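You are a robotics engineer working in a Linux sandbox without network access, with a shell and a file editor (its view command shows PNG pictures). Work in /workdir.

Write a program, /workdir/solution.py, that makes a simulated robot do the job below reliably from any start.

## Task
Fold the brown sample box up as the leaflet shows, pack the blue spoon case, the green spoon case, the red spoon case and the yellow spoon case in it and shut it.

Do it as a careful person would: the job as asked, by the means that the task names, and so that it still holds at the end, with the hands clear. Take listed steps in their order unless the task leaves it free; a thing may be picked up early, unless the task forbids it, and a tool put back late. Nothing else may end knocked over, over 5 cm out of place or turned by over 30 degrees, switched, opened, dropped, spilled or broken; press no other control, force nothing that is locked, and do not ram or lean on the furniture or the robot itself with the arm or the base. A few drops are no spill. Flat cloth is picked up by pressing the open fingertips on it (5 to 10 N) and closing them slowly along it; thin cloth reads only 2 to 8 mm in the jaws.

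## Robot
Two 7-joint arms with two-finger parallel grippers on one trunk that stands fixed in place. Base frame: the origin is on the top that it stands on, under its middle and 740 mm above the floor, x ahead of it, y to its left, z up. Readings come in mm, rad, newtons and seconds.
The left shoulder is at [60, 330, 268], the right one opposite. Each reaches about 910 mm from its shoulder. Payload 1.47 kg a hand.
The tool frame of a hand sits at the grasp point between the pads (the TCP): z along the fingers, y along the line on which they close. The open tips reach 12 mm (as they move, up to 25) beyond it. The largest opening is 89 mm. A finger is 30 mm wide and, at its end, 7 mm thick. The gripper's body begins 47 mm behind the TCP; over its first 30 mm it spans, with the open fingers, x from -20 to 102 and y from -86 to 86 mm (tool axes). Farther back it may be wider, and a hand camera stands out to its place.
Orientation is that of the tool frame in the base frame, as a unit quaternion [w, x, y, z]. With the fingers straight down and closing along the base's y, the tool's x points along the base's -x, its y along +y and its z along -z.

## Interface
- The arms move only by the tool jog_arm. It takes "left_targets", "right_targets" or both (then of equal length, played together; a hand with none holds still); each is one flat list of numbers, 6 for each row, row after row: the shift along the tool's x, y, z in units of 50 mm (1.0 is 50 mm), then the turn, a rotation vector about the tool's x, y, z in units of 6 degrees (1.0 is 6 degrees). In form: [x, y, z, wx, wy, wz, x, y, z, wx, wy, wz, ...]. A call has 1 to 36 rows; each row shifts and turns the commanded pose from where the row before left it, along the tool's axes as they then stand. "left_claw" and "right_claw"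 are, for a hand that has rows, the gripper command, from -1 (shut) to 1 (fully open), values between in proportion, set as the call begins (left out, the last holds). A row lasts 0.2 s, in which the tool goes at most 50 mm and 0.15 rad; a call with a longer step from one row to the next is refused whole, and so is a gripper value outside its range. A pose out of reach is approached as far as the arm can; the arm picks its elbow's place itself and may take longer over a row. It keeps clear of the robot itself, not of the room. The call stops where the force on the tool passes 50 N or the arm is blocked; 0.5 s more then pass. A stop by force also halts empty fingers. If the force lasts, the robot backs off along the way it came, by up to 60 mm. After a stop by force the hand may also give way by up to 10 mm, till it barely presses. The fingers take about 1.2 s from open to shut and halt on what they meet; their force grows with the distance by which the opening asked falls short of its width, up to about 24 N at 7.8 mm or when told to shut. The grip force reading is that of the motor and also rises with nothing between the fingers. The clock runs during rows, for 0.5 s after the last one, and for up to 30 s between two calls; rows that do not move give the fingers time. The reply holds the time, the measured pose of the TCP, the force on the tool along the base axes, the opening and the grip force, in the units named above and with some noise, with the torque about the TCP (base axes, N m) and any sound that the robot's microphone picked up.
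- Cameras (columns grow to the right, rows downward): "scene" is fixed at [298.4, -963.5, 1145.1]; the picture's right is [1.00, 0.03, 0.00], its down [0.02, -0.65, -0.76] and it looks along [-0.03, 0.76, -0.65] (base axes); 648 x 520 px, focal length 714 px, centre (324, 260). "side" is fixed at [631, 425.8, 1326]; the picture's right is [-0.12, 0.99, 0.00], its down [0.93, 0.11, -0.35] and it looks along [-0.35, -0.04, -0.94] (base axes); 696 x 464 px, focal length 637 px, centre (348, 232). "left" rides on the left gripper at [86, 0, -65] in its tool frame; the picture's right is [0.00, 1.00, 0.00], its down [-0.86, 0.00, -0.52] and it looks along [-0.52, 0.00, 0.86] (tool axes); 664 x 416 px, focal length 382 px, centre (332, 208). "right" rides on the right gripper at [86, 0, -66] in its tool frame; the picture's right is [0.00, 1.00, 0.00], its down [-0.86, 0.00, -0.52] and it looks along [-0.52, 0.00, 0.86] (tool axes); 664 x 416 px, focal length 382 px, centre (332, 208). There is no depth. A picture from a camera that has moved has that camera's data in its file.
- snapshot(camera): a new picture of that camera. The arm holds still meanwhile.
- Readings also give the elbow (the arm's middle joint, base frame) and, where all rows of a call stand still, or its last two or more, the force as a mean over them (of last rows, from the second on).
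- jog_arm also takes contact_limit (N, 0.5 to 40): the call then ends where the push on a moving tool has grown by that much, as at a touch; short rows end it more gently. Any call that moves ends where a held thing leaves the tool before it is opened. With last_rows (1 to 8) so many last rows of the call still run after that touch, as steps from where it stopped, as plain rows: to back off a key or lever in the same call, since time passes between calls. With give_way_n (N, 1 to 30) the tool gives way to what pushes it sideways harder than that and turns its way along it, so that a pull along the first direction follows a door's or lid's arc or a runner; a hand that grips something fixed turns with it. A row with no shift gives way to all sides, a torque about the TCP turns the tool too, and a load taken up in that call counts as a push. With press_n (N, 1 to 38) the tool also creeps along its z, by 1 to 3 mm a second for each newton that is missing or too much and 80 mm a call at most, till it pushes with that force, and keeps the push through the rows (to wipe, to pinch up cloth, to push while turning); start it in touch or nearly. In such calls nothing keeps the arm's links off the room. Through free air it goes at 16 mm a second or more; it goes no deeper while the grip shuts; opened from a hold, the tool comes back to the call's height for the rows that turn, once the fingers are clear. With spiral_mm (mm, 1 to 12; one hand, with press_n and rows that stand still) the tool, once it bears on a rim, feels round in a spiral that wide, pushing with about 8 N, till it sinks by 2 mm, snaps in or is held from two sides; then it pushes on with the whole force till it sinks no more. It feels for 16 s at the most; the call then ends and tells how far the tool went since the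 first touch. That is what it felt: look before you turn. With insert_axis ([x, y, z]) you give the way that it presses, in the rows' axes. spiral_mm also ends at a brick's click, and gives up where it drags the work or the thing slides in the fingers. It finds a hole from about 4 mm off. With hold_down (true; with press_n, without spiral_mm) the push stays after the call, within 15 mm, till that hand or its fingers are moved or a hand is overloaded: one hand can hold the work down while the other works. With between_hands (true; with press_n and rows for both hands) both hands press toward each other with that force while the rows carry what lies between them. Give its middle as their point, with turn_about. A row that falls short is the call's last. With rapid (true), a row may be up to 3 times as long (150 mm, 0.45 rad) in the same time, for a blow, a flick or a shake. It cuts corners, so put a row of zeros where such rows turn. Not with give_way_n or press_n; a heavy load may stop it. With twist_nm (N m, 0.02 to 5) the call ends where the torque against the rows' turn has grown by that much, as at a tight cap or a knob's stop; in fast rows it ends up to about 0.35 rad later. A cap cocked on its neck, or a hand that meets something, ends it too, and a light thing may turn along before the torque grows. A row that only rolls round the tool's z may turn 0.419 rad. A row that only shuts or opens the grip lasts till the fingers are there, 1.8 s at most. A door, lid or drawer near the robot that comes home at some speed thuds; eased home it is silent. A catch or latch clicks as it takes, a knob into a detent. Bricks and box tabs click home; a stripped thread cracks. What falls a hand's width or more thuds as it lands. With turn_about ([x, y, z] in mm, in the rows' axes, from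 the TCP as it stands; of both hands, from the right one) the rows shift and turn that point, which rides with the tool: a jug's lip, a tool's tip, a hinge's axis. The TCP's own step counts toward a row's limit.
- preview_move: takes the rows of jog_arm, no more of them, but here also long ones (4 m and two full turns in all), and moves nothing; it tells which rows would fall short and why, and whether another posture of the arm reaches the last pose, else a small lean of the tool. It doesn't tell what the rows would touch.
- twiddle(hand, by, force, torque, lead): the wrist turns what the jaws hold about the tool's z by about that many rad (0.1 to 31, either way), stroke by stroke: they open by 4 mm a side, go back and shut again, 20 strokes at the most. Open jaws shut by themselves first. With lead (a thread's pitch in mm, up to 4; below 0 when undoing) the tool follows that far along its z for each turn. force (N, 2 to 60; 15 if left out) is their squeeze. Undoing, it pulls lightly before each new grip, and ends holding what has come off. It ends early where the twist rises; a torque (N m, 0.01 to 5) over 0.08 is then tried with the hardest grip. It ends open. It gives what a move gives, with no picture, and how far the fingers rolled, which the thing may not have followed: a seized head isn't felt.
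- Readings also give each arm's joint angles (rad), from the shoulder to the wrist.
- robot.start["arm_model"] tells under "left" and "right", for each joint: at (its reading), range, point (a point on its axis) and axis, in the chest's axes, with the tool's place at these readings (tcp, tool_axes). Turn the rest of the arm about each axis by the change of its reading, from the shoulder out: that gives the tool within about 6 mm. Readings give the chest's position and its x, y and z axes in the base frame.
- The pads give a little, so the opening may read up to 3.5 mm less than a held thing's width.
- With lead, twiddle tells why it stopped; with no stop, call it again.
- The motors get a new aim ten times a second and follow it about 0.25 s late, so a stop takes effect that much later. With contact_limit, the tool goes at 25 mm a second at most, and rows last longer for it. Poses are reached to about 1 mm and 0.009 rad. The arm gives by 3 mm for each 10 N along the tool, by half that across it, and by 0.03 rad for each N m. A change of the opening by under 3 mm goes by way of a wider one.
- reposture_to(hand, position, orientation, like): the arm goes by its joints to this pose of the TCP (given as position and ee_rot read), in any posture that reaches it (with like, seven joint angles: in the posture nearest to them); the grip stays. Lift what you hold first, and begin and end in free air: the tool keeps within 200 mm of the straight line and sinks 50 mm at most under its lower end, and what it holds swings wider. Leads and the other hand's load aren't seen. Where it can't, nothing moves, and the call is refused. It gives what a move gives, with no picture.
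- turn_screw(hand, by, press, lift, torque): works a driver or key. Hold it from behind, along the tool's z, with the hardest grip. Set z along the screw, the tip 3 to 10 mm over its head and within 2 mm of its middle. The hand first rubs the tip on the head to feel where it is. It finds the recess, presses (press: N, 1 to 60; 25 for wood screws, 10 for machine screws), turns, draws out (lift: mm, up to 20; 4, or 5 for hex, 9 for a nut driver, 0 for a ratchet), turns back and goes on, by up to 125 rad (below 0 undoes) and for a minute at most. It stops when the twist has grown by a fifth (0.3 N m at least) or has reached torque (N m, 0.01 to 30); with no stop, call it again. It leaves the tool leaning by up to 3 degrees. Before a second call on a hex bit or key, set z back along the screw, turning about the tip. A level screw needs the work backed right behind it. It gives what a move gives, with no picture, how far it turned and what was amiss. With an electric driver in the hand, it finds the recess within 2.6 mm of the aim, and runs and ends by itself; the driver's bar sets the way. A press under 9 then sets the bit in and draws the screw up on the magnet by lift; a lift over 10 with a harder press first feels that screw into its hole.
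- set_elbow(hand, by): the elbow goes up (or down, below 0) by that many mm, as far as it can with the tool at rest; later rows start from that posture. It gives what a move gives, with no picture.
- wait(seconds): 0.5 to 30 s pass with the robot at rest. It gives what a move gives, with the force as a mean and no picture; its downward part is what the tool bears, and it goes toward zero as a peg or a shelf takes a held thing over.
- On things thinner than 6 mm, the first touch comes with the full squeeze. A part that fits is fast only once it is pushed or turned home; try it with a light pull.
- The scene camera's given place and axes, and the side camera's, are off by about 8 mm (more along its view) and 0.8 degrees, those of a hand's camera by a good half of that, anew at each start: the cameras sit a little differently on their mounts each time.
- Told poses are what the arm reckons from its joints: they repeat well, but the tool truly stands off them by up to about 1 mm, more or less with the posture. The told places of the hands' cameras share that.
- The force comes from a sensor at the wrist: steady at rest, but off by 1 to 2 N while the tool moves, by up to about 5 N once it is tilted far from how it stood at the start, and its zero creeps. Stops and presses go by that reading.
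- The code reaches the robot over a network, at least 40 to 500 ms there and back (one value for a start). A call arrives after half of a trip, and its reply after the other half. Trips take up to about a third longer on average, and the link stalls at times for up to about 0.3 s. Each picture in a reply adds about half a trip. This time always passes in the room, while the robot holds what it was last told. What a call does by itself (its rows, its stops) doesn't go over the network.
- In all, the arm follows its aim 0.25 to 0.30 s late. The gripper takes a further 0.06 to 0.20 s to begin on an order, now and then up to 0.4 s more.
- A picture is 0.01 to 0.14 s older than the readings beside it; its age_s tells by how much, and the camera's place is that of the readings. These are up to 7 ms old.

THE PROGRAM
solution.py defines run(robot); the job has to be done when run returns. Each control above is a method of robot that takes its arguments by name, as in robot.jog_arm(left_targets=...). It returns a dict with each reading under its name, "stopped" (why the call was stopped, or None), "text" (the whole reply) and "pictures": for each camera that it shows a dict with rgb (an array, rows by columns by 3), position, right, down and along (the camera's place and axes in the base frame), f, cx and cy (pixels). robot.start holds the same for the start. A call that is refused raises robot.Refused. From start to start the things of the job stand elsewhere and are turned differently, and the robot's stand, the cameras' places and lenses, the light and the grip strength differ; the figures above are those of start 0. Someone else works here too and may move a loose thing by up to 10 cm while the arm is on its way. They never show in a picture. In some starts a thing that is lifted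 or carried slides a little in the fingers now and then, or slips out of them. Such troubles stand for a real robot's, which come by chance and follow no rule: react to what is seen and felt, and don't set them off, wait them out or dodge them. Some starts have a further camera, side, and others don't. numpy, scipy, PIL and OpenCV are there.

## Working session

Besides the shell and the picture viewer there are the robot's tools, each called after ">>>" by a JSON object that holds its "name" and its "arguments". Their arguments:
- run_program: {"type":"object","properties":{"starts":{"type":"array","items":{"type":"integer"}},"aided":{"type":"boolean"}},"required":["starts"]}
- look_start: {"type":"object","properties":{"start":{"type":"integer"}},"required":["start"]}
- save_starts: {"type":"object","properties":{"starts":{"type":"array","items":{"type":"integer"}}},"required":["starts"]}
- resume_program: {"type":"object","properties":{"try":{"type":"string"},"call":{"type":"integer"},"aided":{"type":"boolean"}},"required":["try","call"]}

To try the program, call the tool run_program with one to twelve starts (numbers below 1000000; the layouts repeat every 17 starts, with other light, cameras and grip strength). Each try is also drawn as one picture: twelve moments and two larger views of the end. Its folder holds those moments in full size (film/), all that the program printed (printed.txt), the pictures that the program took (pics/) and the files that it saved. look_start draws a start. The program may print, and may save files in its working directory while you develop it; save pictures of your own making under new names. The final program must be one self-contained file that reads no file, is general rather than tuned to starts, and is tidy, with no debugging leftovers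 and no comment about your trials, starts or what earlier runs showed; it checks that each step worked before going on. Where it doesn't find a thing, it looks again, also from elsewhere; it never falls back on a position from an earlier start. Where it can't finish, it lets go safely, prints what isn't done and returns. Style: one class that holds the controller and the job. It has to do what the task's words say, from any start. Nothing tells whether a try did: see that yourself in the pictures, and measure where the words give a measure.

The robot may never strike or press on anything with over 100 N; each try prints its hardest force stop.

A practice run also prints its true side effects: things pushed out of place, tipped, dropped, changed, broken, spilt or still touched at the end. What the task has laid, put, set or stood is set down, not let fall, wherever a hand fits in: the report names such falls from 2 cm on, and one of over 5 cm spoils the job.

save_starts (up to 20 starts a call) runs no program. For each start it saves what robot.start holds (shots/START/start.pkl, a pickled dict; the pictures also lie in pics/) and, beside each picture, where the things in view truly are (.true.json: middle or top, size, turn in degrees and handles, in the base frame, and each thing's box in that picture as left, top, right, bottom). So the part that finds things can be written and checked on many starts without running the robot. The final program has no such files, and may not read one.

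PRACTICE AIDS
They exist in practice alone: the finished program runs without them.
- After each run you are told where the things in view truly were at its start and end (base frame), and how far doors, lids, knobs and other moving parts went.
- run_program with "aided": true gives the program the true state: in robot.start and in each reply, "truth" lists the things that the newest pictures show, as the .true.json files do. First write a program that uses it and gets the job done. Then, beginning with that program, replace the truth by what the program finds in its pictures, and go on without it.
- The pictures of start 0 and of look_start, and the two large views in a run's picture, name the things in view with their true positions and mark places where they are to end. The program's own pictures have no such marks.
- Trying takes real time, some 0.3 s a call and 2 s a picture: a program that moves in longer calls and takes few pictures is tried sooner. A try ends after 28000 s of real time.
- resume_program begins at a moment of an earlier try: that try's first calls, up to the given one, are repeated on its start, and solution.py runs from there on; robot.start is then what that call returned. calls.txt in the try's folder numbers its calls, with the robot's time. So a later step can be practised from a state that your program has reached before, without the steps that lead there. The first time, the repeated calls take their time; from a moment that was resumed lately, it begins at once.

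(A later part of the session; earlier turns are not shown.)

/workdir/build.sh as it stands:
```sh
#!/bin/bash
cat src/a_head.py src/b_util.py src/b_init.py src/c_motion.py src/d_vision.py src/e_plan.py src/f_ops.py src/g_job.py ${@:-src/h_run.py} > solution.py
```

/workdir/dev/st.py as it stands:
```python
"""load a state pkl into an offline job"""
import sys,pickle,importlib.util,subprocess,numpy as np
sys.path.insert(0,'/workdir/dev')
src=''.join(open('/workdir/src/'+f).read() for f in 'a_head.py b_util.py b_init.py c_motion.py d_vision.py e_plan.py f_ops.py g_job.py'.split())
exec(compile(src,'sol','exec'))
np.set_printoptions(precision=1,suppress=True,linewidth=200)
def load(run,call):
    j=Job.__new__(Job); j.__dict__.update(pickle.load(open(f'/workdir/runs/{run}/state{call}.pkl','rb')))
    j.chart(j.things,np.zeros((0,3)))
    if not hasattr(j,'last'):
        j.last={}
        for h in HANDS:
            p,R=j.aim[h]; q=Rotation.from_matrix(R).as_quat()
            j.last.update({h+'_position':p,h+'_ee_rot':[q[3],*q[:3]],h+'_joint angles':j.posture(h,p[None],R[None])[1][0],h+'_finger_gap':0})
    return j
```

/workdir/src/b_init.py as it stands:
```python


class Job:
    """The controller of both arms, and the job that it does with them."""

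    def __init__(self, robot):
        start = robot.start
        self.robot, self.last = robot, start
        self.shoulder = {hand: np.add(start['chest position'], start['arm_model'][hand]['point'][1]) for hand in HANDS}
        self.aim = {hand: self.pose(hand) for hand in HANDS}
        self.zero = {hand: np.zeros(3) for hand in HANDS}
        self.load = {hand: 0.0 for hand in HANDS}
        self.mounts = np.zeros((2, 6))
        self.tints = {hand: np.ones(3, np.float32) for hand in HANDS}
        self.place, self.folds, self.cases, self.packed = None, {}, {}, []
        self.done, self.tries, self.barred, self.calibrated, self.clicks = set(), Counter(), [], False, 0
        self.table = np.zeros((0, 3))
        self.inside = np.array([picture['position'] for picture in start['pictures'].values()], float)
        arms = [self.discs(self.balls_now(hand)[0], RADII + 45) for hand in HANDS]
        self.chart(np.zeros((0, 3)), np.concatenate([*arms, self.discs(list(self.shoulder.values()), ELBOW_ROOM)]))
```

```bash
cd /workdir && cat src/e_plan.py
```

```text
    # ------------------------------------------------------------------ the ways to do each step

    def steps(self):
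        """What is still to do, in its order: a name, a function for its stances and one that does it."""
        creases = [(self.crease_stances, self.crease)]
        steps = [*itertools.product(['left side', 'right side'], creases),
                 *itertools.product([name for name in PANELS if 'ear' in name], [(self.ear_stances, self.tuck_ear)]),
                 ('front wall', (self.front_stances, self.roll_front)),
                 *itertools.product(['left wing', 'right wing', 'flap'], creases),
                 *itertools.product(HUES, [(self.case_stances, self.pack)]),
                 ('back wall', (self.back_stances, self.raise_back)),
                 ('lid', (self.lid_stances, self.shut_lid))]
        return [(name, *functions) for name, functions in steps if name not in self.done]

    def crease_stances(self, name):
        _, crease, out, corners = PANELS[name]
        along, length = np.cross(UP, out), ((corners - np.array(crease)) @ out[:2]).max()
        ways = []
        for shift in (0,) if 'wing' in name else (0, -32, 32):
            origin = np.r_[crease, 0] + along * shift
            for camera, other in itertools.product((along, -along), repeat=2):
                at = upright(origin, out, camera)
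                hold = holding(origin - out * (114 if name == 'flap' else 140), -out, other)
                ways.append(stance([at(length + 14, 0), at(-28, 8)], [hold], at=at, out=out, length=length))
        return ways

    def ear_stances(self, name):
        _, crease, out, _ = PANELS[name]
        side = V * np.sign(crease[1])
        sweep = []
        for angle in np.linspace(-50, 165, 18):
            face = out * sin(angle) + side * cos(angle)
            sweep.append(out * 63.5 + side * 91.5 + UP * 16 + 36 * (out * cos(angle) - side * sin(angle))
                         + face * (1.5 + 15 * abs(face[0]) + 12 * abs(face[1])))
        return [stance([tip_pose(point, -UP, camera) for point in sweep[::5] + sweep[-1:]],
                       [holding(U * shift - side * 50, -side, other)], path=[tip_pose(p, -UP, camera) for p in sweep])
                for shift in (0, -25, 25) for camera, other in itertools.product((U, -U), repeat=2)]

    def front_stances(self, name):
        ways = []
        for side in (V, -V):
            edge, at = upright(113.5 * U + 15 * side, U, side), upright(30 * side, U, side)
            ways.append(stance([edge(66, 0), at(167, 110), at(56, 8)], [holding(-25 * U - 48 * side, -U, -side)],
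                               gaps=(40, 0), edge=edge, at=at))
        return ways

    def grasps(self, colour):
        """For each hand, the most upright ways to take a case by its width: the case's place and the pose in its frame."""
        found, least = [], {}
        for lean, tilt, turn, hand in itertools.product((0, 15, -15, 28, -28, 40, -40), (0, 8, -8), (0, 180), HANDS):
            case, tips = self.cases[colour] + UP * turn, (-8 * sin(lean), 0, GRASP_HEIGHT + 15 * abs(sin(lean)))
            held, taken = (tip_pose(tips, leaning(U, lean) + V * sin(a), U, CASE_WIDTH) for a in (0, tilt))
            pose, slant = placed(case, taken), abs(lean) + abs(tilt)
            room = self.room(hand, *stack([pose, self.approach(pose), above(pose, HOVER)]), GRASP_GAP, LINK_BALLS)
            if room.min() > 0 and slant <= least.setdefault(hand, slant):
                found.append((hand, case, taken, held))
        return found

    @staticmethod
    def approach(grasp):
        return above(moved(grasp, -90 * grasp[1][:, 2]), HOVER)

    def case_stances(self, name):
        ways = []
        space = norm((SLOTS[:, None] - np.reshape(self.packed, (-1, 3))) * (1, .7, 0)).min(1, initial=48)
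        for hand, case, taken, held in self.grasps(name):
            for slot, turn in itertools.product(SLOTS[space == space.max()], (90, -90)):
                pose = placed(slot + UP * turn, moved(held, -UP))
                if pose[1][1, 2] * slot[1] > -5:
                    ways.append(stance([pose], gaps=(44, 0), hands=[hand], case=case, taken=taken, slot=slot))
        return ways

    def back_stances(self, name):
        ways, flap = [], np.clip(self.folds.get('flap', 70), 60, 80)
        for camera, other in itertools.product((V, -V), repeat=2):
            pinch = [tip_pose(LID_PIVOT + 169.5 * rising(angle) + 14 * rising(flap + .9 * angle),
                              leaning(U, flap + .9 * angle - 90), camera) for angle in range(0, 46, 5)]
            push = [pushing(LID_PIVOT + (169 - angle / 12) * rising(angle), 30 - max(0, angle - 50) / 2, camera, 25)
                    for angle in [12, *range(20, 96, 5)]]
            ways.append(stance([pinch[0], pinch[-1], moved(push[0], -32 * U), push[8], push[-1]],
                               [tip_pose(PINCH, -UP, other)], gaps=(24, 24), pinch=pinch, push=push))
        return ways

    def lid_stances(self, name):
        def stop(u, z):
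            pose = tip_pose((u, 0, z), leaning(U, 22), U, 80)
            return moved(pose, 15 * pose[1][:, 0])

        ways = []
        for camera in (V, -V):
            def press(lid, u=3.5, camera=camera):
                pose = tip_pose((u, 0, 48.5 + ((u + 66.5) * cos(lid) + 1.5) / sin(lid)), leaning(-U, 30), camera, 84)
                return moved(pose, -42 * rising(150))

            push = []
            for angle in np.linspace(16, 68, 14):
                share = np.clip((2 * angle - 60) / 50, 0, 1)
                low = pushing(lid_end(angle, angle), 30, camera, 27, 84)
                high = pushing(lid_end(angle, angle) - 36.5 * rising(2 * angle) + 1.5 * rising(2 * angle - 90), 30, camera, 0, 84)
                push.append(moved(low, share * (high[0] - low[0])))
            ways.append(stance([moved(push[0], -20 * U), push[7], press(90)], [stop(81, 33.5), stop(92, 98), stop(53, 68)],
                               gaps=(84, 80), push=push, press=press, stop=stop))
        return ways

    # ------------------------------------------------------------------ where a step can be done

    def arm_at(self, hand, poses, gap, places):
        """For each place of the box: the least margin of an arm that comes down and passes these poses, and its balls."""
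        poses = [above(poses[0], HOVER), *poses]
        points, turns = stack(poses)
        points = spread(places, points)
        turns = (yaw(places[:, 2])[:, None] @ turns).reshape(-1, 3, 3)
        links, joints, margin = self.posture(hand, points.reshape(-1, 3), turns, np.tile(np.arange(len(poses)) > 1, len(places)))
        balls = self.balls(hand, links, gap)
        margin = np.minimum(margin, self.clearance(hand, balls)).reshape(points.shape[:2])
        margin = np.where(points[..., 2] < 32, np.minimum(margin, self.support(points) - 10), margin).min(1)
        joints = joints.reshape(*points.shape[:2], 7)
        margin[np.any((abs(joints - joints[:, :1])[..., 6] > 3) & (joints[..., 5] > .3), axis=1)] = -99
        return margin, balls.reshape(*points.shape[:2], *balls.shape[1:])

    def leeway(self, name, ways, places, enough=25):
        """The margin of each way and hand for a step at each place of the box, till one has enough; and those options."""
        options = [(way, hand) for way in ways for hand in way.hands]
        margins = np.full((len(options) + 1, len(places)), -99.0)
        limit = np.minimum(self.support(places) - 60, 40)
        if family(name):
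            points = spread(places, edges(self.folds, family(name)))
            limit = np.min([limit, self.off_robot(points).min(1), self.off_things(points).min(1) - 2], axis=0)
        for row, (way, hand) in zip(margins, options):
            left = np.flatnonzero((limit > 0) & (margins.max(0) < enough))
            if len(left):
                margin, mine = self.arm_at(hand, way.work, way.gaps[0], places[left])
                keep = margin > 0
                left, margin, mine = left[keep], np.minimum(margin, limit[left])[keep], mine[keep]
            if len(left) and way.hold:
                held, theirs = self.arm_at(OTHER[hand], way.hold, way.gaps[1], places[left])
                margin = np.minimum(margin, held)
                for k in np.flatnonzero(margin > 0):
                    apart = self.apart(mine[k], theirs[k], hands=False)
                    margin[k] = min(margin[k], apart[:2, 0].min(), apart[:, 1:].min())
            if len(left):
                row[left] = margin
        return margins, options

    def is_barred(self, places):
        """Which places are near one where the step in hand has failed."""
        offs = places[:, None] - np.reshape(self.barred, (-1, 3))
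        return np.any(np.hypot(norm(offs[..., :2]), 2 * wrap(offs[..., 2])) < 55, axis=1)

    def off_robot(self, points):
        """How far points, and what lies under them, stay from the arms' feet and from the pole."""
        pole = norm(points[..., :2] - np.clip(points[..., :1], -25, 35) * (points[..., 2:] > 52) * (1, 0)) - 50
        return np.minimum(self.off_feet(points * (1, 1, 0)), pole)

    def off_things(self, points):
        cells = np.moveaxis((points - MAP_CORNER)[..., :2] / CELL, -1, 0)
        return ndimage.map_coordinates(self.ground, cells, order=1, mode='nearest')

    # ------------------------------------------------------------------ moving the box

    def handles(self):
        """Poses in which a hand can move the box: a pinch of a standing wall or, while there is none, a press."""
        if 'front wall' in self.done:
            return [tip_pose(PINCH, -UP, camera) for camera in (V, -V)]
        poses = []
        for name in [name for name in CREASED if name in self.done][:2]:
            _, crease, out, _ = PANELS[name]
            point = np.r_[crease, 18] + 24 * cos(self.folds[name]) * out
            poses += [tip_pose(point, -UP, np.cross(way, out)) for way in (UP, -UP)]
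        return poses or [tip_pose((u, v, CARD), -UP, camera, DRAG_GAP) for camera in (U, -U, V, -V)
                         for u, v in ((0, 0), (-165, 0), (25, 55), (25, -55))]

    def way_out(self, places, shape, failed):
        """The costs and the predecessors of ways from the box's place; layer 0 is for a box that is let go."""
        here = np.argmin(norm(places - self.place))
        outline = np.r_[edges(self.folds, spacing=30), [0 * U, -175 * U]]
        points = spread(places, outline)
        gaps = np.array([self.off_things(points).min(1) - 12, self.support(points).min(1) / 2 + 50,
                         self.off_robot(points[:, outline[:, 2] > 15]).min(1, initial=99) - 8])
        allowed = np.all(gaps > np.minimum(gaps[:, [here]] - 3, 0), axis=0)
        toll = 1 + np.maximum(20 - gaps, 0).sum(0) / 6 + np.maximum(-self.off_robot(points).min(1), 0) / 25
        grips = list(itertools.product(HANDS, self.handles()))
        layers = np.zeros((len(grips) + 1, len(places)), bool)
        layers[0] = allowed
        for layer, (hand, pose) in zip(layers[1:], grips):
            layer[allowed] = self.arm_at(hand, [pose], 24 if self.done else DRAG_GAP, places[allowed])[0] > 2
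        layers[failed, here] = False
        nodes = np.arange(layers.size).reshape(layers.shape)
        links = [(*pair, np.full(layer.sum(), 200.0)) for layer, own in zip(layers[1:], nodes[1:])
                 for pair in itertools.permutations((nodes[0][layer], own[layer]))]
        cells = np.arange(len(places)).reshape(shape)
        for step in set(itertools.product((-1, 0, 1), repeat=3)) - {(0, 0, 0)}:
            onward = np.roll(cells, step, (0, 1, 2)).ravel()
            length = norm((places[onward] - places)[:, :2])
            layer, start = np.nonzero(layers[1:] & layers[1:, onward] & (length < 50) & (shape[2] > abs(step[2])))
            cost = np.hypot(length[start], 30 * step[2]) * np.maximum(toll[start], toll[onward[start]])
            links.append((nodes[layer + 1, start], nodes[layer + 1, onward[start]], cost))
        first, second, cost = map(np.concatenate, zip(*links))
        graph = sparse.csr_matrix((cost, (first, second)), (layers.size, layers.size))
        costs, before = dijkstra(graph, indices=here, return_predecessors=True)
        return costs[:len(places)] + 60 * toll, before, grips

    def opening(self, steps):
        """The steps with the first crease in front to which the flat blank can be brought."""
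        for name in sorted(CREASED, key=lambda name: self.tries[name] // 3):
            order = sorted(steps, key=lambda step: step[0] != name)
            with suppress(Trouble):
                if self.leeway(name, order[0][1](name), self.place[None])[0].max() > 0 or self.plan_move(order):
                    return order
        raise Trouble('there is no place for the flat box where a crease can be reached')

    def plan_move(self, steps, failed=()):
        """A way to where most of the next steps can be done: its first grip and leg, and whether that leg is all."""
        x, y, angle = self.place
        turns = np.arange(0, 360 if self.done else 1, 10)  # a press cannot turn the flat blank
        places = grid(np.arange(x % 25 - 50, 600, 25), np.arange(y % 25 - 675, 675, 25), angle + turns)
        shape, places = places.shape[:3], places.reshape(-1, 3)
        costs, before, grips = self.way_out(places, shape, list(failed))
        goals = np.flatnonzero(np.isfinite(costs) & (before[:len(places)] >= 0) & ~self.is_barred(places))
        least = np.full(len(places), 25.0)
        for number, (name, stances, _) in enumerate(steps):
            margin = self.leeway(name, stances(name), places[goals])[0].max(0)
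            needed = 8 if number or not (margin > 1).any() else min(8, margin.max() - 1)
            if not (margin > needed).any():
                if not number:
                    raise Trouble('there is no place for the box where the %s can be reached' % name)
                break
            least[goals] = np.minimum(least[goals], margin)
            goals = goals[margin > needed]
        way = [goals[np.argmin(costs[goals] - 40 * least[goals])]]
        while before[way[0]] >= 0:
            way.insert(0, before[way[0]])
        layer = way[1] // len(places)
        leg = places[[node % len(places) for node in itertools.takewhile(lambda n: n // len(places) == layer, way[1:])]]
        leg[:, 2] = np.unwrap(leg[:, 2], period=360)
        leg[1:-1] = (leg[:-2] + 2 * leg[1:-1] + leg[2:]) / 4
        return layer, *grips[layer - 1], leg, len(leg) == len(way) - 2
```

```bash
cd /workdir && cat src/f_ops.py
```

```text
    def move_box(self, steps):
        """Slide the box, leg by leg, to a place that suits the next steps."""
        failed = []
        for _ in range(10):
            layer, hand, pose, leg, last = self.plan_move(steps, failed)
            self.grip(dict.fromkeys(HANDS, 0))
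            try:
                self.travel({hand: placed(self.place, above(pose, HOVER))}, [placed(place, above(pose, z)) for place in leg[::-2] for z in (0, HOVER)])
            except NoWay:
                failed.append(layer)
                continue
            self.confirm([hand])
            (self.slide if self.done else self.drag)(hand, pose, leg)
            last, failed = last and norm(self.place - leg[-1]) < 1, []
            self.let_go()
            self.locate([hand])
            if last:
                break

    def slide(self, hand, pose, leg):
        """Pinch a wall and lead the box through these places, as far as the elbow keeps its posture."""
        self.pinch(hand, pose, 6 if 'front wall' in self.done else 1.5)
        pose = moved(pose, UP)
        for first in range(1, len(leg), 3):
            self.jog({hand: [placed(place, pose) for place in leg[first:first + 3]]}, step=14)
            self.place = leg[first:first + 3][-1]
            if norm(self.force(hand)[:2]) > 12:
                raise Trouble('the box is stuck')
            if self.gap(hand) < 1:
                raise Trouble('the box has slipped out of the fingers')
            if norm(self.posture(hand, *stack([self.aim[hand]]))[0][3][0] - self.last[hand + '_elbow']) > 130:
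                break

    def drag(self, hand, pose, leg):
        """Press the open fingers on the flat blank and draw it a stretch along these places; it lags behind them."""
        self.grip({hand: DRAG_GAP})
        self.press(hand, pose, 11)
        with suppress(Trouble):  # fingers that catch only end this stretch
            for first in range(1, min(len(leg), 7), 2):
                pose = moved(pose, UP * (self.aim[hand][0] - pose[0]))
                self.jog({hand: [placed(place, pose) for place in leg[first:first + 2]]}, step=14, limit=22)
                self.place = leg[first:first + 2][-1]
                self.bear(hand, 11)

    # ------------------------------------------------------------------ touching the box

    def begin(self, way, hand):
        """Bring both hands over their first poses and make sure of the box's place."""
        self.grip(dict.fromkeys(HANDS, 0))
        self.travel({name: placed(self.place, above(poses[0], HOVER))
                     for name, poses in ((hand, way.work), (OTHER[hand], way.hold))})
        self.confirm(HANDS)

    def descend(self, hand, *poses):
        """Come straight down to a pose and go on through any further ones; a touch on the way stops the hand."""
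        self.go(hand, [above(poses[0], self.aim[hand][0][2]), above(poses[0], min(HOVER, self.aim[hand][0][2]))])
        self.tare(hand)
        self.go(hand, poses, step=5, limit=7)

    def bear(self, hand, newtons):
        """Bring the downward push of a hand to about this force."""
        for _ in range(9):
            missing = newtons - self.force(hand)[2]
            if -8 < missing < 3:
                return
            self.nudge(hand, -UP * np.clip(missing / 4, -3, 4), step=1)
        raise Trouble('the %s hand finds nothing to press on' % hand)

    def press(self, hand, pose, newtons):
        self.descend(hand, moved(pose, 7 * UP))
        self.go(hand, [moved(pose, UP)], step=1)
        self.bear(hand, newtons)

    def pinch(self, hand, pose, thickness):
        """Take hold of standing card that is at least this thick."""
        self.grip({hand: 24})
        self.descend(hand, moved(pose, -32 * pose[1][:, 2]), pose)
        self.grip({hand: 0})
        if not thickness < self.gap(hand) < thickness + 8:
            raise Trouble('the %s hand has not got the card' % hand)

    def let_go(self, hands=HANDS):
        """Open a pinch, ease off a press and rise."""
        low = [hand for hand in hands if self.aim[hand][0][2] < HOVER - 1]
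        self.grip({hand: 24 for hand in hands if 1 < self.gap(hand) < 18})
        if low:
            self.jog({hand: [moved(self.aim[hand], -10 * self.aim[hand][1][:, 2])] for hand in low}, step=5)
            self.rise(low)

    def catch_edge(self, hand, at, out, length, angle, newtons):
        """Set the fingertips on the table beside a low panel and push them against its edge."""
        self.descend(hand, at(length + 12, 4))
        self.go(hand, [at(length + 12, -.6)], step=.8)
        for _ in range(3):
            if self.force(hand)[2] < 1:
                self.nudge(hand, -.6 * UP)
        self.nudge(hand, -(6.5 + length * (1 - cos(angle))) * out, step=1)
        for _ in range(7):
            missing = newtons - self.force(hand) @ out
            if missing > 1.5:
                self.nudge(hand, -out * min(3, missing / 3), step=.5)

    def leave_edge(self, hand, at, out, length):
        self.nudge(hand, 10 * (out + UP))
        self.go(hand, [at(length + 14, 45)])

    def prise(self, hand, at, out, length, resting):
        """Catch the edge of a low panel by friction and bend it half way up."""
        for newtons in (12, 14, 10):
            self.catch_edge(hand, at, out, length, resting, newtons)
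            angles = [resting] + [angle for angle in (9, 20, 34, 50) if angle > resting + 4]
            for angle, goal in zip(angles, angles[1:]):
                start, edge = self.aim[hand], [out * cos(a) + UP * sin(a) for a in np.linspace(angle, goal, 6)]
                push = self.force(hand) @ edge[0]
                if push < 1.5:
                    break
                inward = np.clip((newtons - push) / 4, -1.5, 1.5) * edge[0]
                self.jog({hand: [moved(start, yaw(self.place[2]) @ (length * (edge[k] - edge[0]) - inward * k / 5))
                                 for k in range(1, 6)]})
            else:
                return
            self.leave_edge(hand, at, out, length)
            resting = angle / 5
        raise Trouble('the edge slips off the fingers')

    def settle(self, name, least):
        """Rise, see how a crease stands, and note its step as done if it is bent far enough."""
        self.let_go()
        if name in ('back wall', 'lid'):
            self.overlook()
        self.look(HANDS, outcomes(name))
        if self.folds[name] < least:
            raise Trouble('the %s stands at only %.0f degrees' % (name, self.folds[name]))
        self.done.add(name)

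    # ------------------------------------------------------------------ the steps

    def crease(self, name, way, hand):
        """Lift a side, a wing or the flap and fold it right over, so that it springs back to upright."""
        at, length = way.at, way.length
        self.begin(way, hand)
        self.press(OTHER[hand], way.hold[0], 27)
        self.confirm([hand], slack=3)
        if self.folds.get(name, 0) < 40:
            self.prise(hand, at, way.out, length, max(0, self.folds.get(name, 0)))
        else:
            self.go(hand, [at(length + 14, 45), at(length + 14, 20)])
        radius, last = (33, 171) if 'side' in name else (28, 168 if 'wing' in name else 152)
        path = [at(length * cos(a) + 8, .6 * length + 1) for a in (60, 70, 80)]
        path += [at(radius * cos(a) + 1.5 * sin(a) + 6.5 * min(1, (180 - a) / 30), 1.5 + radius * sin(a) - 1.5 * cos(a))
                 for a in np.linspace(90, last, 10)]
        self.go(hand, path, step=6, rest=1)
        self.nudge(hand, 60 * UP, step=15)
        self.settle(name, 58 if name == 'flap' else 65)

    def tuck_ear(self, name, way, hand):
        """Sweep an ear round into the box, so that it springs back to square."""
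        self.begin(way, hand)
        self.press(OTHER[hand], way.hold[0], 20)
        self.confirm([hand], slack=3)
        self.descend(hand, way.path[0])
        self.go(hand, way.path[1:], rest=SETTING if 'back' in name else 1)
        self.go(hand, way.path[-2:-10:-2])
        self.settle(name, 55)

    def roll_front(self, name, way, hand):
        """Stand the front wall up, roll its top over the ears, pinch the inner wall home and press its tabs in."""
        at, clicks = way.at, self.clicks
        self.begin(way, hand)
        self.press(OTHER[hand], way.hold[0], 25)
        self.confirm([hand], slack=3)
        if self.folds.get(name, 0) < 15:
            self.lift_front(hand, way)
        over = [at(90.5 + 33 * cos(a), 48.5 + 33 * sin(a)) for a in range(100, 161, 15)]
        if self.folds[name] < 70:
            self.go(hand, [at(167, 110), at(167, 58)], gap=40)
            self.go(hand, [at(127, 68), at(97, 78), *over], step=6)
        else:
            self.go(hand, [above(over[-1], HOVER), over[-1]], gap=40, step=20)
        for _ in range(3):
            for gap, u, height in ((40, 55, 50), (40, 52, 38), (40, 51, 28), (34, 52, 20), (29, 54, 14), (29, 55, 6)):
                self.bear(OTHER[hand], 25)
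                self.steer(hand, at(u, height), gap=gap, step=3)
            # The inner wall's edge has to ride over the floor, so the shutting fingers draw it up a little.
            for u, height in ((61, 5), (64, 8), (66, 11), (67, 15), (67, 20), (66, 26)):
                if self.gap(hand) > 12:
                    self.go(hand, [at(u, height)], gap=0, step=2, rest=3)
            thickness = self.gap(hand)
            self.grip({hand: 24 if thickness < 12 else 40})
            if thickness < 12:
                break
        if not 6 < thickness < 12:
            raise Trouble('the front wall is %.0f mm thick' % thickness)
        self.folds.update(ROLLED)
        self.let_go([hand])
        self.grip({hand: 0})
        self.confirm([hand], slack=6)
        self.press(hand, at(63.5, 52), 30)
        self.settle(name, 80)
        if self.clicks == clicks and self.tries[name] < 2:
            self.done.remove(name)
            raise Trouble('the tabs did not click home')

    def lift_front(self, hand, way):
        """Prise the inner wall's edge up, take it and bend the front wall once, so that it stays off the table."""
        at = way.at
        self.prise(hand, way.edge, U, 52, 0)
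        self.leave_edge(hand, way.edge, U, 52)
        self.go(hand, [at(149, 40)], gap=60, rest=4)
        self.descend(hand, at(149, 1.5))
        self.go(hand, [at(135, 2), at(116, 8)], step=5)
        self.go(hand, [at(116, 14)], gap=0, rest=5)
        if self.gap(hand) < 1.5:
            raise Trouble('the inner wall did not lift')
        self.go(hand, [at(68 + 48 * cos(a), 14 + 47 * sin(a)) for a in range(10, 91, 10)], step=5)
        self.go(hand, [at(72, 70)], gap=40, rest=3)
        self.go(hand, [at(85, 110)])
        self.folds.update({'front wall': 25.0, 'wall top': 20.0, 'inner wall': 0.0})

    def pack(self, colour, way, hand):
        """Take a case and set it down in its place in the box."""
        self.grip(dict.fromkeys(HANDS, 0))
        self.travel({hand: self.approach(placed(way.case, way.taken))}, [placed(way.case, way.taken)])
        self.grip({hand: GRASP_GAP})
        if not self.spot_cases([self.snap(hand)], [colour]):
            del self.cases[colour]
            raise Trouble('the %s case is not where it was' % colour)
        shift = self.cases[colour] - way.case
        shift[2] = wrap(shift[2], 180)
        if abs(shift).max() > 12:
            raise Trouble('the %s case has moved' % colour)
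        grasp = placed(way.case + shift, way.taken)
        self.jog({hand: [self.approach(grasp), moved(grasp, -30 * grasp[1][:, 2])]}, step=20)
        self.jog({hand: [grasp]}, step=5, limit=7)
        self.grip({hand: 0})
        del self.cases[colour]
        if not 14 < self.gap(hand) < 41:
            self.grip({hand: GRASP_GAP})
            raise Trouble('the %s case is not in the fingers' % colour)
        self.load[hand] = 12.0
        try:
            self.rise([hand])
            self.travel({hand: placed(self.place, above(way.work[0], HOVER))}, [placed(self.place, way.work[0])])
            self.confirm([hand])
            self.set_down(hand, placed(self.place, way.work[0]))
        except Trouble:
            if self.gap(hand) > 10:
                self.rise([hand])
                self.travel({hand: above(grasp, HOVER)})
                self.set_down(hand, grasp)
            raise
        finally:
            self.load[hand] = 0.0
        self.rise([hand])
        self.cases[colour] = spread(self.place, way.slot[None])[0] + UP * (self.place[2] + 90)
        self.spot_cases([self.snap(hand)], [colour])
        if not self.note_packed(colour):
            raise Trouble('the %s case lies outside the box' % colour)

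    def note_packed(self, colour):
        """Note a case as packed if it lies within the box's walls."""
        spot = (self.cases[colour] - self.place) * (1, 1, 0) @ yaw(self.place[2])
        if 'front wall' in self.done and -58 < spot[0] < 50 and abs(spot[1]) < 80:
            self.packed.append(spot)
            self.done.add(colour)
        return colour in self.done

    def set_down(self, hand, pose):
        """Lower the held case till it stands, and open the fingers a little."""
        if self.gap(hand) < 10:
            raise Trouble('the case has slipped out')
        self.jog({hand: [above(pose, self.aim[hand][0][2])]})
        try:
            self.jog({hand: [moved(pose, -UP)]}, step=5, limit=6)
        except Trouble:
            if self.gap(hand) < 10 or self.aim[hand][0][2] > pose[0][2] + (22 if self.packed else 12):
                raise
        self.grip({hand: self.gap(hand) + 8})

    def raise_back(self, name, way, hand):
        """Lift the lid by its flap, then push it up till the back wall stands, which creases both."""
        self.begin(way, hand)
        self.pinch(OTHER[hand], way.hold[0], 6)
        self.confirm([hand], slack=3)
        if self.lid_height() < 25:
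            self.done.remove('flap')  # it has to be creased anew if it cannot be taken
            self.pinch(hand, way.pinch[0], 1.5)
            self.done.add('flap')
            self.go(hand, way.pinch[1:] + way.pinch[-2:3:-1], step=10)
            self.grip({hand: 30})
            self.jog({hand: [moved(self.aim[hand], -56 * self.aim[hand][1][:, 2])]})
            self.folds.update({'back wall': 7.0, 'lid': 8.0})
        self.go(hand, [above(way.work[2], 135)], gap=0)
        self.descend(hand, way.work[2])
        self.go(hand, way.push, step=10)
        self.go(hand, [moved(pose, -3 * U) for pose in way.push[-4:4:-2]])
        self.nudge(hand, -40 * U)
        self.settle(name, 18)

    def shut_lid(self, name, way, hand):
        """Push the lid over against a hand that stops the box, tuck the flap in with that hand and press the lid home."""
        other, press, stop = OTHER[hand], way.press, way.stop
        self.begin(way, hand)
        self.grip({hand: 84, other: 80})
        self.descend(other, way.hold[0])
        self.go(other, [stop(69, 33.5)], step=5)
        self.descend(hand, way.work[0])
        self.go(hand, way.push, step=10)
        self.go(hand, [press(55, -15), press(62, -5), press(68)], step=5)
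        self.go(other, [stop(92, 35), stop(92, 98), stop(76, 93)], step=10)
        self.go(other, [stop(67, 80), stop(59, 73), stop(53, 68)], step=3)
        self.go(hand, [press(76)], step=1.5, limit=12)
        self.go(other, [stop(80, 72), stop(90, 85)], step=8)
        for angle in (80, 84, 87, 89):
            self.go(hand, [press(angle)], step=1.5)
            if self.force(hand)[2] > 12:
                raise Trouble('the lid jams at %d degrees' % angle)
        self.bear(hand, 15)
        self.last = self.robot.wait(seconds=5)
        self.nudge(hand, 12 * UP - 2 * U, step=2)
        self.nudge(hand, 40 * UP - 20 * U, step=6)
        self.settle(name, 84)
```

```bash
cd /workdir && cat src/g_job.py src/h_run.py dev/w.py dev/p1.py
```

```text
    # ------------------------------------------------------------------ the job

    def survey(self):
        """Look round the table, find the box and the cases, and map what else stands there."""
        self.grip(dict.fromkeys(HANDS, 0))
        triples = []
        for hand, gain in self.views(AREA):
            triples.append(self.stereo(hand))
            if gain < .05 or len(triples) > 7:
                break
        shots = [triple[0] for triple in triples]
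        self.balance(shots)
        if self.search(shots) < .4:
            self.find_box()
        self.fit(shots, reaches=(24, 12, 6))
        self.spot_cases(shots, HUES)
        self.map_room(triples)
        self.map_room(triples + self.calibrate(shots))
        self.find_cases(set(HUES) - set(self.spot_cases(shots, HUES)))

    def calibrate(self, shots=()):
        """Find how each hand's camera sits from pictures of the box from several sides; gives those pictures."""
        outline = spread(self.place, edges(self.folds)) * (1, 1, 0)
        triples = [self.stereo(hand) for hand in HANDS
                   for _, gain in itertools.islice(self.views(outline, [hand], again=.5), 2) if gain > .25]
        own = [triple[0] for triple in triples]
        share = self.fit([*shots, *own], list(self.folds), (12, 12, 6, 4), calibrate=True)
        self.calibrated = len(own) == 4 and share > .6
        return triples

    def loose(self):
        """The creases whose angles the box's silhouette tells."""
        held = ROLLED if self.folds.get('inner wall', 0) > 80 else ()
        return [name for name, angle in self.folds.items() if name not in held and not ('ear' in name and angle > 70)]

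    def lid_height(self):
        return lid_end(self.folds.get('back wall', 0), self.folds.get('lid', 0))[2]

    def look(self, hands, states=({},), strides=(), **options):
        """Fit the box to new pictures, in the best of some states of its creases; raises if it is not seen there."""
        shots, known = [self.snap(hand) for hand in hands], (self.place, self.folds)
        self.scan(shots, states, strides)
        if self.fit(shots, self.loose(), **options) < (.55 if strides else .45):
            self.place, self.folds = known
            raise Trouble('the box is not where it was')

    def confirm(self, hands, slack=10.0):
        """Make sure that the box has stayed in its place, as far as these hands' cameras show it."""
        place = self.place
        if self.lid_height() > 60:
            self.overlook(hands)
        self.look(hands, doubt=1.0, slack=slack, reaches=(12, 6, 4) if slack > 5 else (6, 4))
        if norm((self.place - place) * (1, 1, 2)) > 15:
            raise Trouble('the box has moved')

    def locate(self, hands=HANDS, states=()):
        """Find the box again after it may have moved."""
        states = [{}, *states, *outcomes('back wall') * bool(self.lid_height() > 60)]
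        self.overlook(hands)
        try:
            self.look(hands, states, STRIDES, reaches=(24, 12, 6, 4))
        except Trouble:
            self.find_box(states)

    def find_box(self, states=({},)):
        """Look for the box from where the hands are, then from elsewhere."""
        place, folds, shots = self.place, self.folds, []
        near = [self.discs(spread(place, edges(folds, spacing=80)) * (1, 1, 0), 60)] if self.calibrated else []
        for hand, _ in itertools.chain([(hand, 0) for hand in HANDS],
                                       *(itertools.islice(self.views(area), 5) for area in [*near, AREA])):
            shots = shots[-3:] + [self.snap(hand)]
            if len(shots) > 1 and self.search(shots) > .3:
                found = []
                for self.place in [place] * len(near) + [self.place + UP * turn for turn in (0, 90, 180, 270)]:
                    self.folds = folds
                    found.append((self.scan(shots, states, STRIDES) * (1 if found else 1.03), self.place, self.folds))
                _, self.place, self.folds = max(found, key=lambda option: option[0])
                if self.fit(shots, self.loose(), (24, 12, 6, 4)) > .6:
                    return
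            self.place, self.folds = place, folds
        raise Trouble('the box is nowhere to be seen')

    def find_cases(self, colours):
        """Look for cases, first round the others and then all over the table."""
        near = [self.discs(np.array(list(self.cases.values())) * (1, 1, 0), 80)] if self.cases else []
        views = itertools.chain(*(itertools.islice(self.views(area), count) for area, count in zip([*near, AREA], (4, 9))))
        while colours:
            hand, _ = next(views, (None, 0))
            if not hand:
                break
            colours = colours - set(self.spot_cases([self.snap(hand)], colours))
        if colours - set(self.cases):
            raise Trouble('a case is nowhere to be seen: ' + ', '.join(colours))

    def attempt(self, steps):
        """Do the next step in the way that has most room, or move the box where there is none."""
        name, stances, act = steps[0]
        self.find_cases(set(HUES) - set(self.cases) - self.done)
        if name in HUES and self.note_packed(name):
            return
        for _ in range(4):
            margins, options = self.leeway(name, stances(name), self.place[None], enough=99)
            ranked = sorted((self.effort(*option) - 4 * min(margin, 20), number)
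                            for number, (margin, option) in enumerate(zip(margins[:, 0], options)) if margin > 0)
            if ranked and not self.is_barred(self.place[None])[0]:
                for _, number in np.roll(ranked[:4], -(self.tries[name] // 2), axis=0):
                    with suppress(NoWay):
                        return act(name, *options[int(number)])
                self.barred.append(self.place)
            self.move_box(steps)
            if not self.calibrated:
                self.calibrate()
        raise Trouble('the box does not come to a place where the %s can be reached' % name)

    def effort(self, way, hand):
        """How far the arms have to turn to take up a stance."""
        return sum(5 * abs(self.posture(name, *stack([placed(self.place, poses[0])]))[1][0] - self.joints(name)).sum()
                   for name, poses in ((hand, way.work), (OTHER[hand], way.hold)) if poses)

    def withdraw(self):
        """Let go and rise, whatever the hands were doing; a hand that holds the box down goes last."""
        for hand in sorted(HANDS, key=lambda hand: -self.gap(hand)):
            with suppress(Trouble):
                if 1 < self.gap(hand) < 45 and self.aim[hand][0][2] < HOVER - 1:
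                    self.grip({hand: self.gap(hand) + 16})
                self.let_go([hand])

    def run(self):
        try:
            self.survey()
            while steps := self.steps():
                steps = steps if self.done else self.opening(steps)
                name = steps[0][0]
                try:
                    self.attempt(steps)
                    self.barred = []
                except Trouble as trouble:
                    self.tries[name] += 1
                    if self.tries[name] > 7:
                        raise
                    print('Trying the %s again: %s.' % (name, trouble))
                    self.withdraw()
                    self.locate(HANDS, outcomes(name) + outcomes(self.steps()[0][0]) * (name == 'back wall'))
                    self.barred = [self.place] if self.tries[name] == 4 else []
            print('The box is folded, packed and shut.')
        except Trouble as trouble:
            print('Not done: %s (%s).' % (', '.join(step[0] for step in self.steps()), trouble))
        self.withdraw()


def run(robot):
    Job(robot).run()


import base64, pickle, sys, time, zlib, traceback
np.set_printoptions(precision=1, suppress=True, linewidth=250)
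SH={'left front ear':'LFE','right front ear':'RFE','left back ear':'LBE','right back ear':'RBE','left side':'LS','right side':'RS','front wall':'FW','wall top':'WT','inner wall':'IW','back wall':'BW','lid':'LID','lid flap':'FL','left lid wing':'LW','right lid wing':'RW','flap':'FL','left wing':'LW','right wing':'RW'}
LOG=open('log.txt','w')
def log(*a): print(*a,file=LOG,flush=True)
class Spy:
    def __init__(s,r): s.r=r; s.start=r.start; s.Refused=r.Refused; s.n=0; s.job=None; s.T={}; s.t=0
    def __getattr__(s,name):
        f=getattr(s.r,name)
        def call(**k):
            fr=sys._getframe(1); st=[]
            while fr and fr.f_code.co_name!='run':
                if fr.f_code.co_name not in('jog','go','nudge','<listcomp>','<genexpr>','attempt','follow','views'): st.append(fr.f_code.co_name)
                fr=fr.f_back
            s.n+=1
            try: o=f(**k)
            except s.Refused as e: log(s.n,'REFUSED',e); s.n-=1; raise
            j=s.job; w='/'.join(list(dict.fromkeys(st[::-1]))[-3:])
            if name=='preview_move': log(s.n,'PREVIEW',o['text']); return o
            if name=='snapshot':
                for t in o.get('truth',[]): s.T[t['name']]=t
                s.seen={t['name'] for t in o.get('truth',[])}
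                log(s.n,'snap',k['camera'],w)
            else:
                s.t=o['time_s']; pl=j.place if j.place is not None and 'survey' not in st else np.zeros(3); out=[]
                for h in HANDS:
                    mv=k.get('hand')==h or any(k.get(h+'_targets',[])) or h+'_claw' in k; F=(np.array(o[h+'_ft_force'])-j.zero[h])@yaw(pl[2])
                    if mv: out.append('%s %s F%s g%.1f'%(h[0].upper(),(np.array(o[h+'_position'])-pl*(1,1,0))@yaw(pl[2]),F,o[h+'_finger_gap']))
                    elif norm(F)>4: out.append('%s F%s'%(h[0],F))
                snd=[l for l in o['text'].splitlines() if 'sound' in l.lower() or 'heard' in l.lower() or 'micro' in l.lower()]
                log(s.n,'%.0fs'%s.t,name[:3],w,*out,o['stopped'] or '',*snd)
            return o
        return call
class Dev(Job):
    def truth(s):
        T=s.robot.T; b=T.get('brown sample box')
        if not b: return ''
        tp=np.array([*b['centre'][:2],b['yaw']-90]); e=s.place-tp; e[2]=wrap(e[2],180); e=np.r_[(e*(1,1,0))@yaw(s.place[2])[:,:2],e[2]]
        return 'ERR %s tilt %s '%(e,b['tilt'])+' '.join(f"{SH[n[17:]]}={t['now']:.0f}" for n,t in T.items() if 'now' in t and n[17:] in SH and abs(t['now'])>.5)
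    def fit(s,*a,**k):
        r=Job.fit(s,*a,**k); log('  FIT %.2f'%r,s.place,' '.join('%s=%.0f'%(SH.get(n,n),v) for n,v in s.folds.items() if abs(v)>.5 and n in SH)); t=s.truth()
        if t: log('  TRU',t)
        return r
    def sight_case(s,shot,c):
        r=Job.sight_case(s,shot,c); s.sc[c]=max(s.sc.get(c,0),r[0]); return r
    def spot_cases(s,shots,colours,*a,**k):
        s.sc={}
        r=Job.spot_cases(s,shots,colours,*a,**k)
        for c in colours:
            t=s.robot.T.get(c+' spoon case'); si=[]
            log('  CASE',c,s.cases.get(c) if c in r else None,'%.2f'%s.sc.get(c,0),'true',t and (t['centre'],t['yaw'],t['tilt']))
        return r
    def plan_move(s,steps,*a):
        t=time.time(); o=Job.plan_move(s,steps,*a); r=o[1:]; log('  MOVE',r[0],r[1][0],r[1][1][:,0],r[2][0],'->',r[2][-1],len(r[2]),r[3],'%.0fs'%(time.time()-t)); return o
    def travel(s,*a,**k):
        try: return Job.travel(s,*a,**k)
        except NoWay as e: log('  NOWAY',e); raise
    def attempt(s,steps):
        d={k:v for k,v in s.__dict__.items() if k not in('robot','field','ground','last','survey','go')}
        pickle.dump(d,open('state%d.pkl'%s.robot.n,'wb')); log('== STEP',steps[0][0],'call',s.robot.n,'try',s.tries[steps[0][0]],'t %.0f'%s.robot.t,'real %.0f'%(time.time()-T0))
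        if steps[0][0]==STOP: raise KeyboardInterrupt
        try: return Job.attempt(s,steps)
        except Trouble as e:
            log('!! TROUBLE',steps[0][0],e)
            if 'short' in str(e) or 'stopped' in str(e):
                log('   TEXT',' | '.join(l for l in s.last['text'].split('\n') if not l.startswith(('left_','right_','chest','time'))))
                for h in HANDS: log('   ARM',h,s.pose(h)[0],'x',s.pose(h)[1][:,0],'q',(s.joints(h)*10).round()/10,'el',np.array(s.last[h+'_elbow']),'model el',s.posture(h,*stack([s.pose(h)]))[0][3][0])
            if ONCE: exec(ONCE,{**globals(),'j':s,'r':s.robot}); raise KeyboardInterrupt
            raise
T0=time.time()
def run(robot):
    r=Spy(robot)
    if RESUME:
        j=Dev.__new__(Dev); j.__dict__.update(pickle.loads(zlib.decompress(base64.b64decode(RESUME)))); j.robot=r; j.__dict__.setdefault('barred',[]); j.__dict__.setdefault('clicks',0); j.last=robot.start; r.n=CALL
        if 'left_position' not in j.last or True: r.job=j; j.last=r.wait(seconds=.5)
        j.chart(j.things,np.zeros((0,3))); j.survey=lambda:None
        for h in HANDS:
            if norm(j.aim[h][0]-j.pose(h)[0])>15: j.aim[h]=j.pose(h); log('AIM RESET',h)
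    else: j=Dev(r)
    r.job=j
    try: exec(PATCH,{**globals(),'j':j,'r':r}); j.run()
    except KeyboardInterrupt: print('stopped')
    except Exception: print(traceback.format_exc()[-1500:]); log(traceback.format_exc())
    log('END t %.0f'%r.t,'real %.0f'%(time.time()-T0))
from v3 import *
def job(n):
    j=Job.__new__(Job); j.__dict__.update(pickle.load(open(f'sv/job{n}.pkl','rb'))); j.done=set(); j.packed=[]; j.goal=None; j.barred=[]
    j.cases={c:np.r_[j.T[c+' spoon case']['centre'][:2],j.T[c+' spoon case']['yaw']] for c in HUES}
    return j
def finish(j,name,way):
    j.done.add(name)
    if 'side' in name: j.folds[name]=82; j.folds[name[:-4]+'front ear']=j.folds[name[:-4]+'back ear']=-33
    elif name=='front wall': j.folds.update(ROLLED)
    elif name in HUES: j.packed.append(way.slot)
    elif name=='back wall': j.folds.update({'back wall':40,'lid':2})
    else: j.folds[name]=72 if name=='flap' else 83
if __name__=='__main__':
  ims=[]
  for n in map(int,sys.argv[1:]):
    j=job(n); log=[]; t0=time.time(); im=mapim(j).copy(); k=.42
    def px(p): return np.int32(np.c_[(900-p[:,1])*k,(770-p[:,0])*k])
    try:
      for it in range(40):
        steps=j.steps()
        if not steps: break
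        if not j.done: steps=j.opening(steps)
        name,st,act=steps[0]; M,O=j.leeway(name,st(name),j.place[None],99); m=M.max(0); o=[O[M[:,0].argmax()]] if O else []
        if m[0]>0 and j.goal is None: finish(j,name,o[0][0]); log.append('%s%s%.0f'%(''.join(w[0] for w in name.split()).upper(),o[0][1][0],m[0]))
        else:
            _,hand,pose,leg,last=j.plan_move(steps); j.goal=1; j.place=leg[-1]; log.append('>%s%d(%.0f,%.0f,%.0f)'%(hand[0],len(leg),*leg[-1][:2],wrap(leg[-1][2])))
            cv2.polylines(im,[px(leg)],False,(0,0,0),2)
            if last:
                j.goal=None
                for c in panels(j.folds).values(): cv2.polylines(im,[px(spread(j.place,c[:len(c)//2]))],True,[(255,0,0),(0,150,0),(0,0,255),(0,0,0)][len(j.done)//4])
    except Trouble as e: log.append(str(e))
    print(n,' '.join(log),'%.0fs'%(time.time()-t0)); cv2.putText(im,str(n),(5,25),0,1,(0,0,0),2); ims.append(im)
  for i in range(0,len(ims),6): save(f'v/plan{i//6}.png',ims[i:i+6])
```

```bash
cd /workdir && ./build.sh && (timeout 500 python dev/p1.py 0 2 8 > /tmp/p1a.txt 2>&1 & timeout 500 python dev/p1.py 1 9 4 > /tmp/p1b.txt 2>&1; wait); cat /tmp/p1a.txt /tmp/p1b.txt; cat lg.sh; ls start0 start0/pics pics | head -40
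```

```text
0 >r4(295,56,12) LSr15 RSl18 LFEr13 LBEr13 RFEl40 >r11(320,-94,-88) RBEl18 FWr17 LWl17 >r19(295,106,92) RWr27 Fr30 Bl40 Gl40 Rl40 Yl40 BWr39 >r5(295,6,92) Lr25 14s
2 >r10(127,-171,-115) RSl18 there is no place for the box where the left side can be reached 4s
8 >r2(39,-137,-176) Fl18 >l10(64,88,104) LSr13 >r4(14,38,134) >r12(-36,-112,-126) >r5(39,-112,-86) RSl14 >r10(114,38,4) >r9(214,88,84) LFEl22 >l10(289,188,4) LBEr33 RFEl17 >l17(139,-37,4) >r14(214,88,-96) RBEl22 >r11(139,-87,-26) FWl22 >r12(214,88,84) LWl18 >r21(239,-87,-76) RWl9 Br40 Gr40 Rr38 Yr31 >r5(164,-12,-116) BWl26 >r23(264,163,14) Ll5 43s
1 >r10(324,34,10) LSr16 RSl18 LFEr18 LBEr18 RFEl18 RBEl18 >r15(299,-216,-90) FWr24 LWr24 >l25(299,159,90) RWr24 Fr34 Bl40 Gl40 Rl40 Yl21 BWr34 Lr28 9s
9 >l3(57,-118,-179) Fl28 >l11(207,82,91) LSl16 >r3(257,57,81) RSr10 >r2(232,57,81) LFEl15 LBEr16 >r24(232,107,-89) RFEl17 RBEl26 FWr13 >r23(232,82,81) LWl27 >r4(232,132,101) RWr20 Br40 Gr40 Rr40 Yr34 >r7(182,7,111) BWr24 >r4(257,7,91) Lr2 26s
4 >r12(228,-198,19) LSr8 RSl21 LFEr10 >r10(278,-23,79) LBEr12 RFEl12 RBEr12 FWl12 >l10(153,-73,169) >r2(128,-73,179) LWl25 RWr26 >r2(153,-73,169) >l13(278,102,89) Fr12 Bl12 Gl12 Rl12 Yl12 BWr12 Lr12 19s
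#!/bin/bash
# lg.sh RUN [from-call] [to-call] : brief log;  with a 4th argument all calls
awk -v a=${2:-0} -v b=${3:-99999} -v all=$4 '{ if ($1 ~ /^[0-9]+$/) n=$1; if (n>=a && n<=b) { if (all=="") { if ($1 !~ /^[0-9]+$/ || /stopped|REFUSED|click|thud/) print n": "$0 } else if ($0 !~ / snap |\/bear|survey/) print } }' runs/$1/log.txt | sed 's/  */ /g; s/\[ /[/g; s/ \]/]/g; s/; the commanded pose is now the measured one//' | cut -c1-175
pics:

start0:
pics

start0/pics:
000_left.json
000_left.png
000_right.json
000_right.png
000_scene.json
000_scene.png
000_side.json
000_side.png
```

```bash
cd /workdir && python dev/p1.py 2 && cat dev/v3.py | head -60; cat dev/q1.py
```

```text
2 >r10(127,-171,-115) RSl18 there is no place for the box where the left side can be reached 4s
from v1 import *
def mapim(j,pts=None,k=.42):
    im=np.full((int(1300*k),int(2000*k),3),255,np.uint8)
    def px(p): return np.int32(np.c_[(1000-p[:,1])*k,(900-p[:,0])*k])
    g=MAP_CORNER[:2]+CELL*grid(*map(range,MAP_SHAPE[:2])).reshape(-1,2)
    for x,y in px(g[(j.field[:,:,44].ravel()<=0)&(np.arange(len(g))%3==0)]): cv2.circle(im,(x,y),0,(0,0,0),-1)
    for x,y in px(g[(j.support(g)<0)]): cv2.circle(im,(x+2,y+2),0,(0,160,255),-1)
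    if pts is not None:
        for x,y in px(pts): cv2.circle(im,(x,y),0,(190,190,190),-1)
    t=j.things[np.argsort(j.things[:,2])]
    for (x,y),z in zip(px(t),t[:,2]): cv2.circle(im,(x,y),1,(0,170,0) if z<20 else (0,0,255) if z<60 else (255,140,0) if z<150 else (255,0,0),-1)
    for c in panels(j.folds).values(): cv2.polylines(im,[px(spread(j.place,c[:len(c)//2]))],True,(140,90,30))
    for sh in j.shoulder.values(): cv2.circle(im,tuple(px(sh[None])[0]),int(66*k),(0,0,0))
    for n in ('box leaflet','steel tray','laundry basket'):
        if n in j.T:
            t=j.T[n]; s=np.array(t['size'])/2; c=spread((*t['centre'][:2],t['yaw']),np.array([(a*s[0],b*s[1],0) for a,b in ((1,1),(1,-1),(-1,-1),(-1,1))])); cv2.polylines(im,[px(c)],True,(200,0,200))
    return im[int(130*k):int(1230*k),int(100*k):int(1900*k)]
if __name__=='__main__':
  ims=[]
  for n in map(int,sys.argv[1:]):
    j,triples,cal=load(n); shots=[t[0] for t in triples]; t0=time.time()
    j.balance(shots+cal); j.search(shots); j.fit(shots,reaches=(24,12,6)); b=j.fit(shots+cal,reaches=(12,12,6,4),calibrate=True)
    j.spot_cases(shots+cal,HUES); e=[]
    for c in HUES:
        t=j.T[c+' spoon case']; e.append(np.r_[j.cases[c][:2]-t['centre'][:2],wrap(j.cases[c][2]-t['yaw'],180)] if c in j.cases else None)
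    t1=time.time(); j.map_room(triples)
    print(n,'%.2f'%b,wrap(j.place-j.true),*e,len(j.table),'%.1fs'%(time.time()-t1))
    im=mapim(j).copy(); cv2.putText(im,str(n),(5,25),0,1,(0,0,0),2); ims.append(im)
    for s in cal+shots: s.warmth=None
    pickle.dump({k:v for k,v in j.__dict__.items() if k!='robot'},open(f'sv/job{n}.pkl','wb'))
  for i in range(0,len(ims),6): save(f'v/map{i//6}.png',ims[i:i+6])
import sys; sys.path.insert(0,'dev')
from st import *
cases=[a.split(':') for a in sys.argv[1:]]; ims=[]
def px(p): return np.int32(np.stack([(p[...,0]+300)*.45,(800-p[...,1])*.45],-1))
for run,call in cases:
    j=load(run,int(call)); print(run,j.place,j.done,{k:round(v) for k,v in j.folds.items()})
    x,y,angle=j.place
    places = grid(np.arange(x % 25 - 50, 600, 25), np.arange(y % 25 - 675, 675, 25), angle + np.arange(0,360,10))
    shape, places = places.shape[:3], places.reshape(-1, 3)
    costs,before,grips=j.way_out(places,shape,[])
    print('reachable',np.isfinite(costs).sum(),'handles',[(h,round(float(j.arm_at(h,[p],24,j.place[None])[0][0]))) for h,p in grips])
    name,st,_=j.steps()[0]
    m=j.leeway(name,st(name),places)[0].max(0); print(name,'ok places',(m>0).sum(),'both',((m>0)&np.isfinite(costs)).sum())
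    gy,gx=np.meshgrid(800-np.arange(760)/.45,np.arange(500)/.45-300,indexing='ij'); P=np.stack([gx,gy,0*gx],-1)
    im=np.full((760,500,3),255,np.uint8); im[j.support(P)<0]=(255,225,200); im[j.off_things(P)<1]=(200,200,200)
    for q in px(places[np.isfinite(costs)]): cv2.circle(im,tuple(q.tolist()),5,(150,255,150),-1)
    for q in px(places[m>0]): cv2.circle(im,tuple(q.tolist()),1,(0,0,255),-1)
    for q,z in zip(px(j.things),j.things[:,2]): cv2.circle(im,tuple(q.tolist()),1,(0,0,0) if z<40 else (200,0,200),-1)
    for c in panels(j.folds).values(): cv2.polylines(im,[px(spread(j.place,c[:len(c)//2]))],True,(20,80,160))
    for s in (330,-330,0): cv2.circle(im,tuple(px(np.array([60*abs(s)/330,s])).tolist()),25,(0,0,0))
    ims.append(im)
cv2.imwrite('v/m.png',np.hstack(ims))
```

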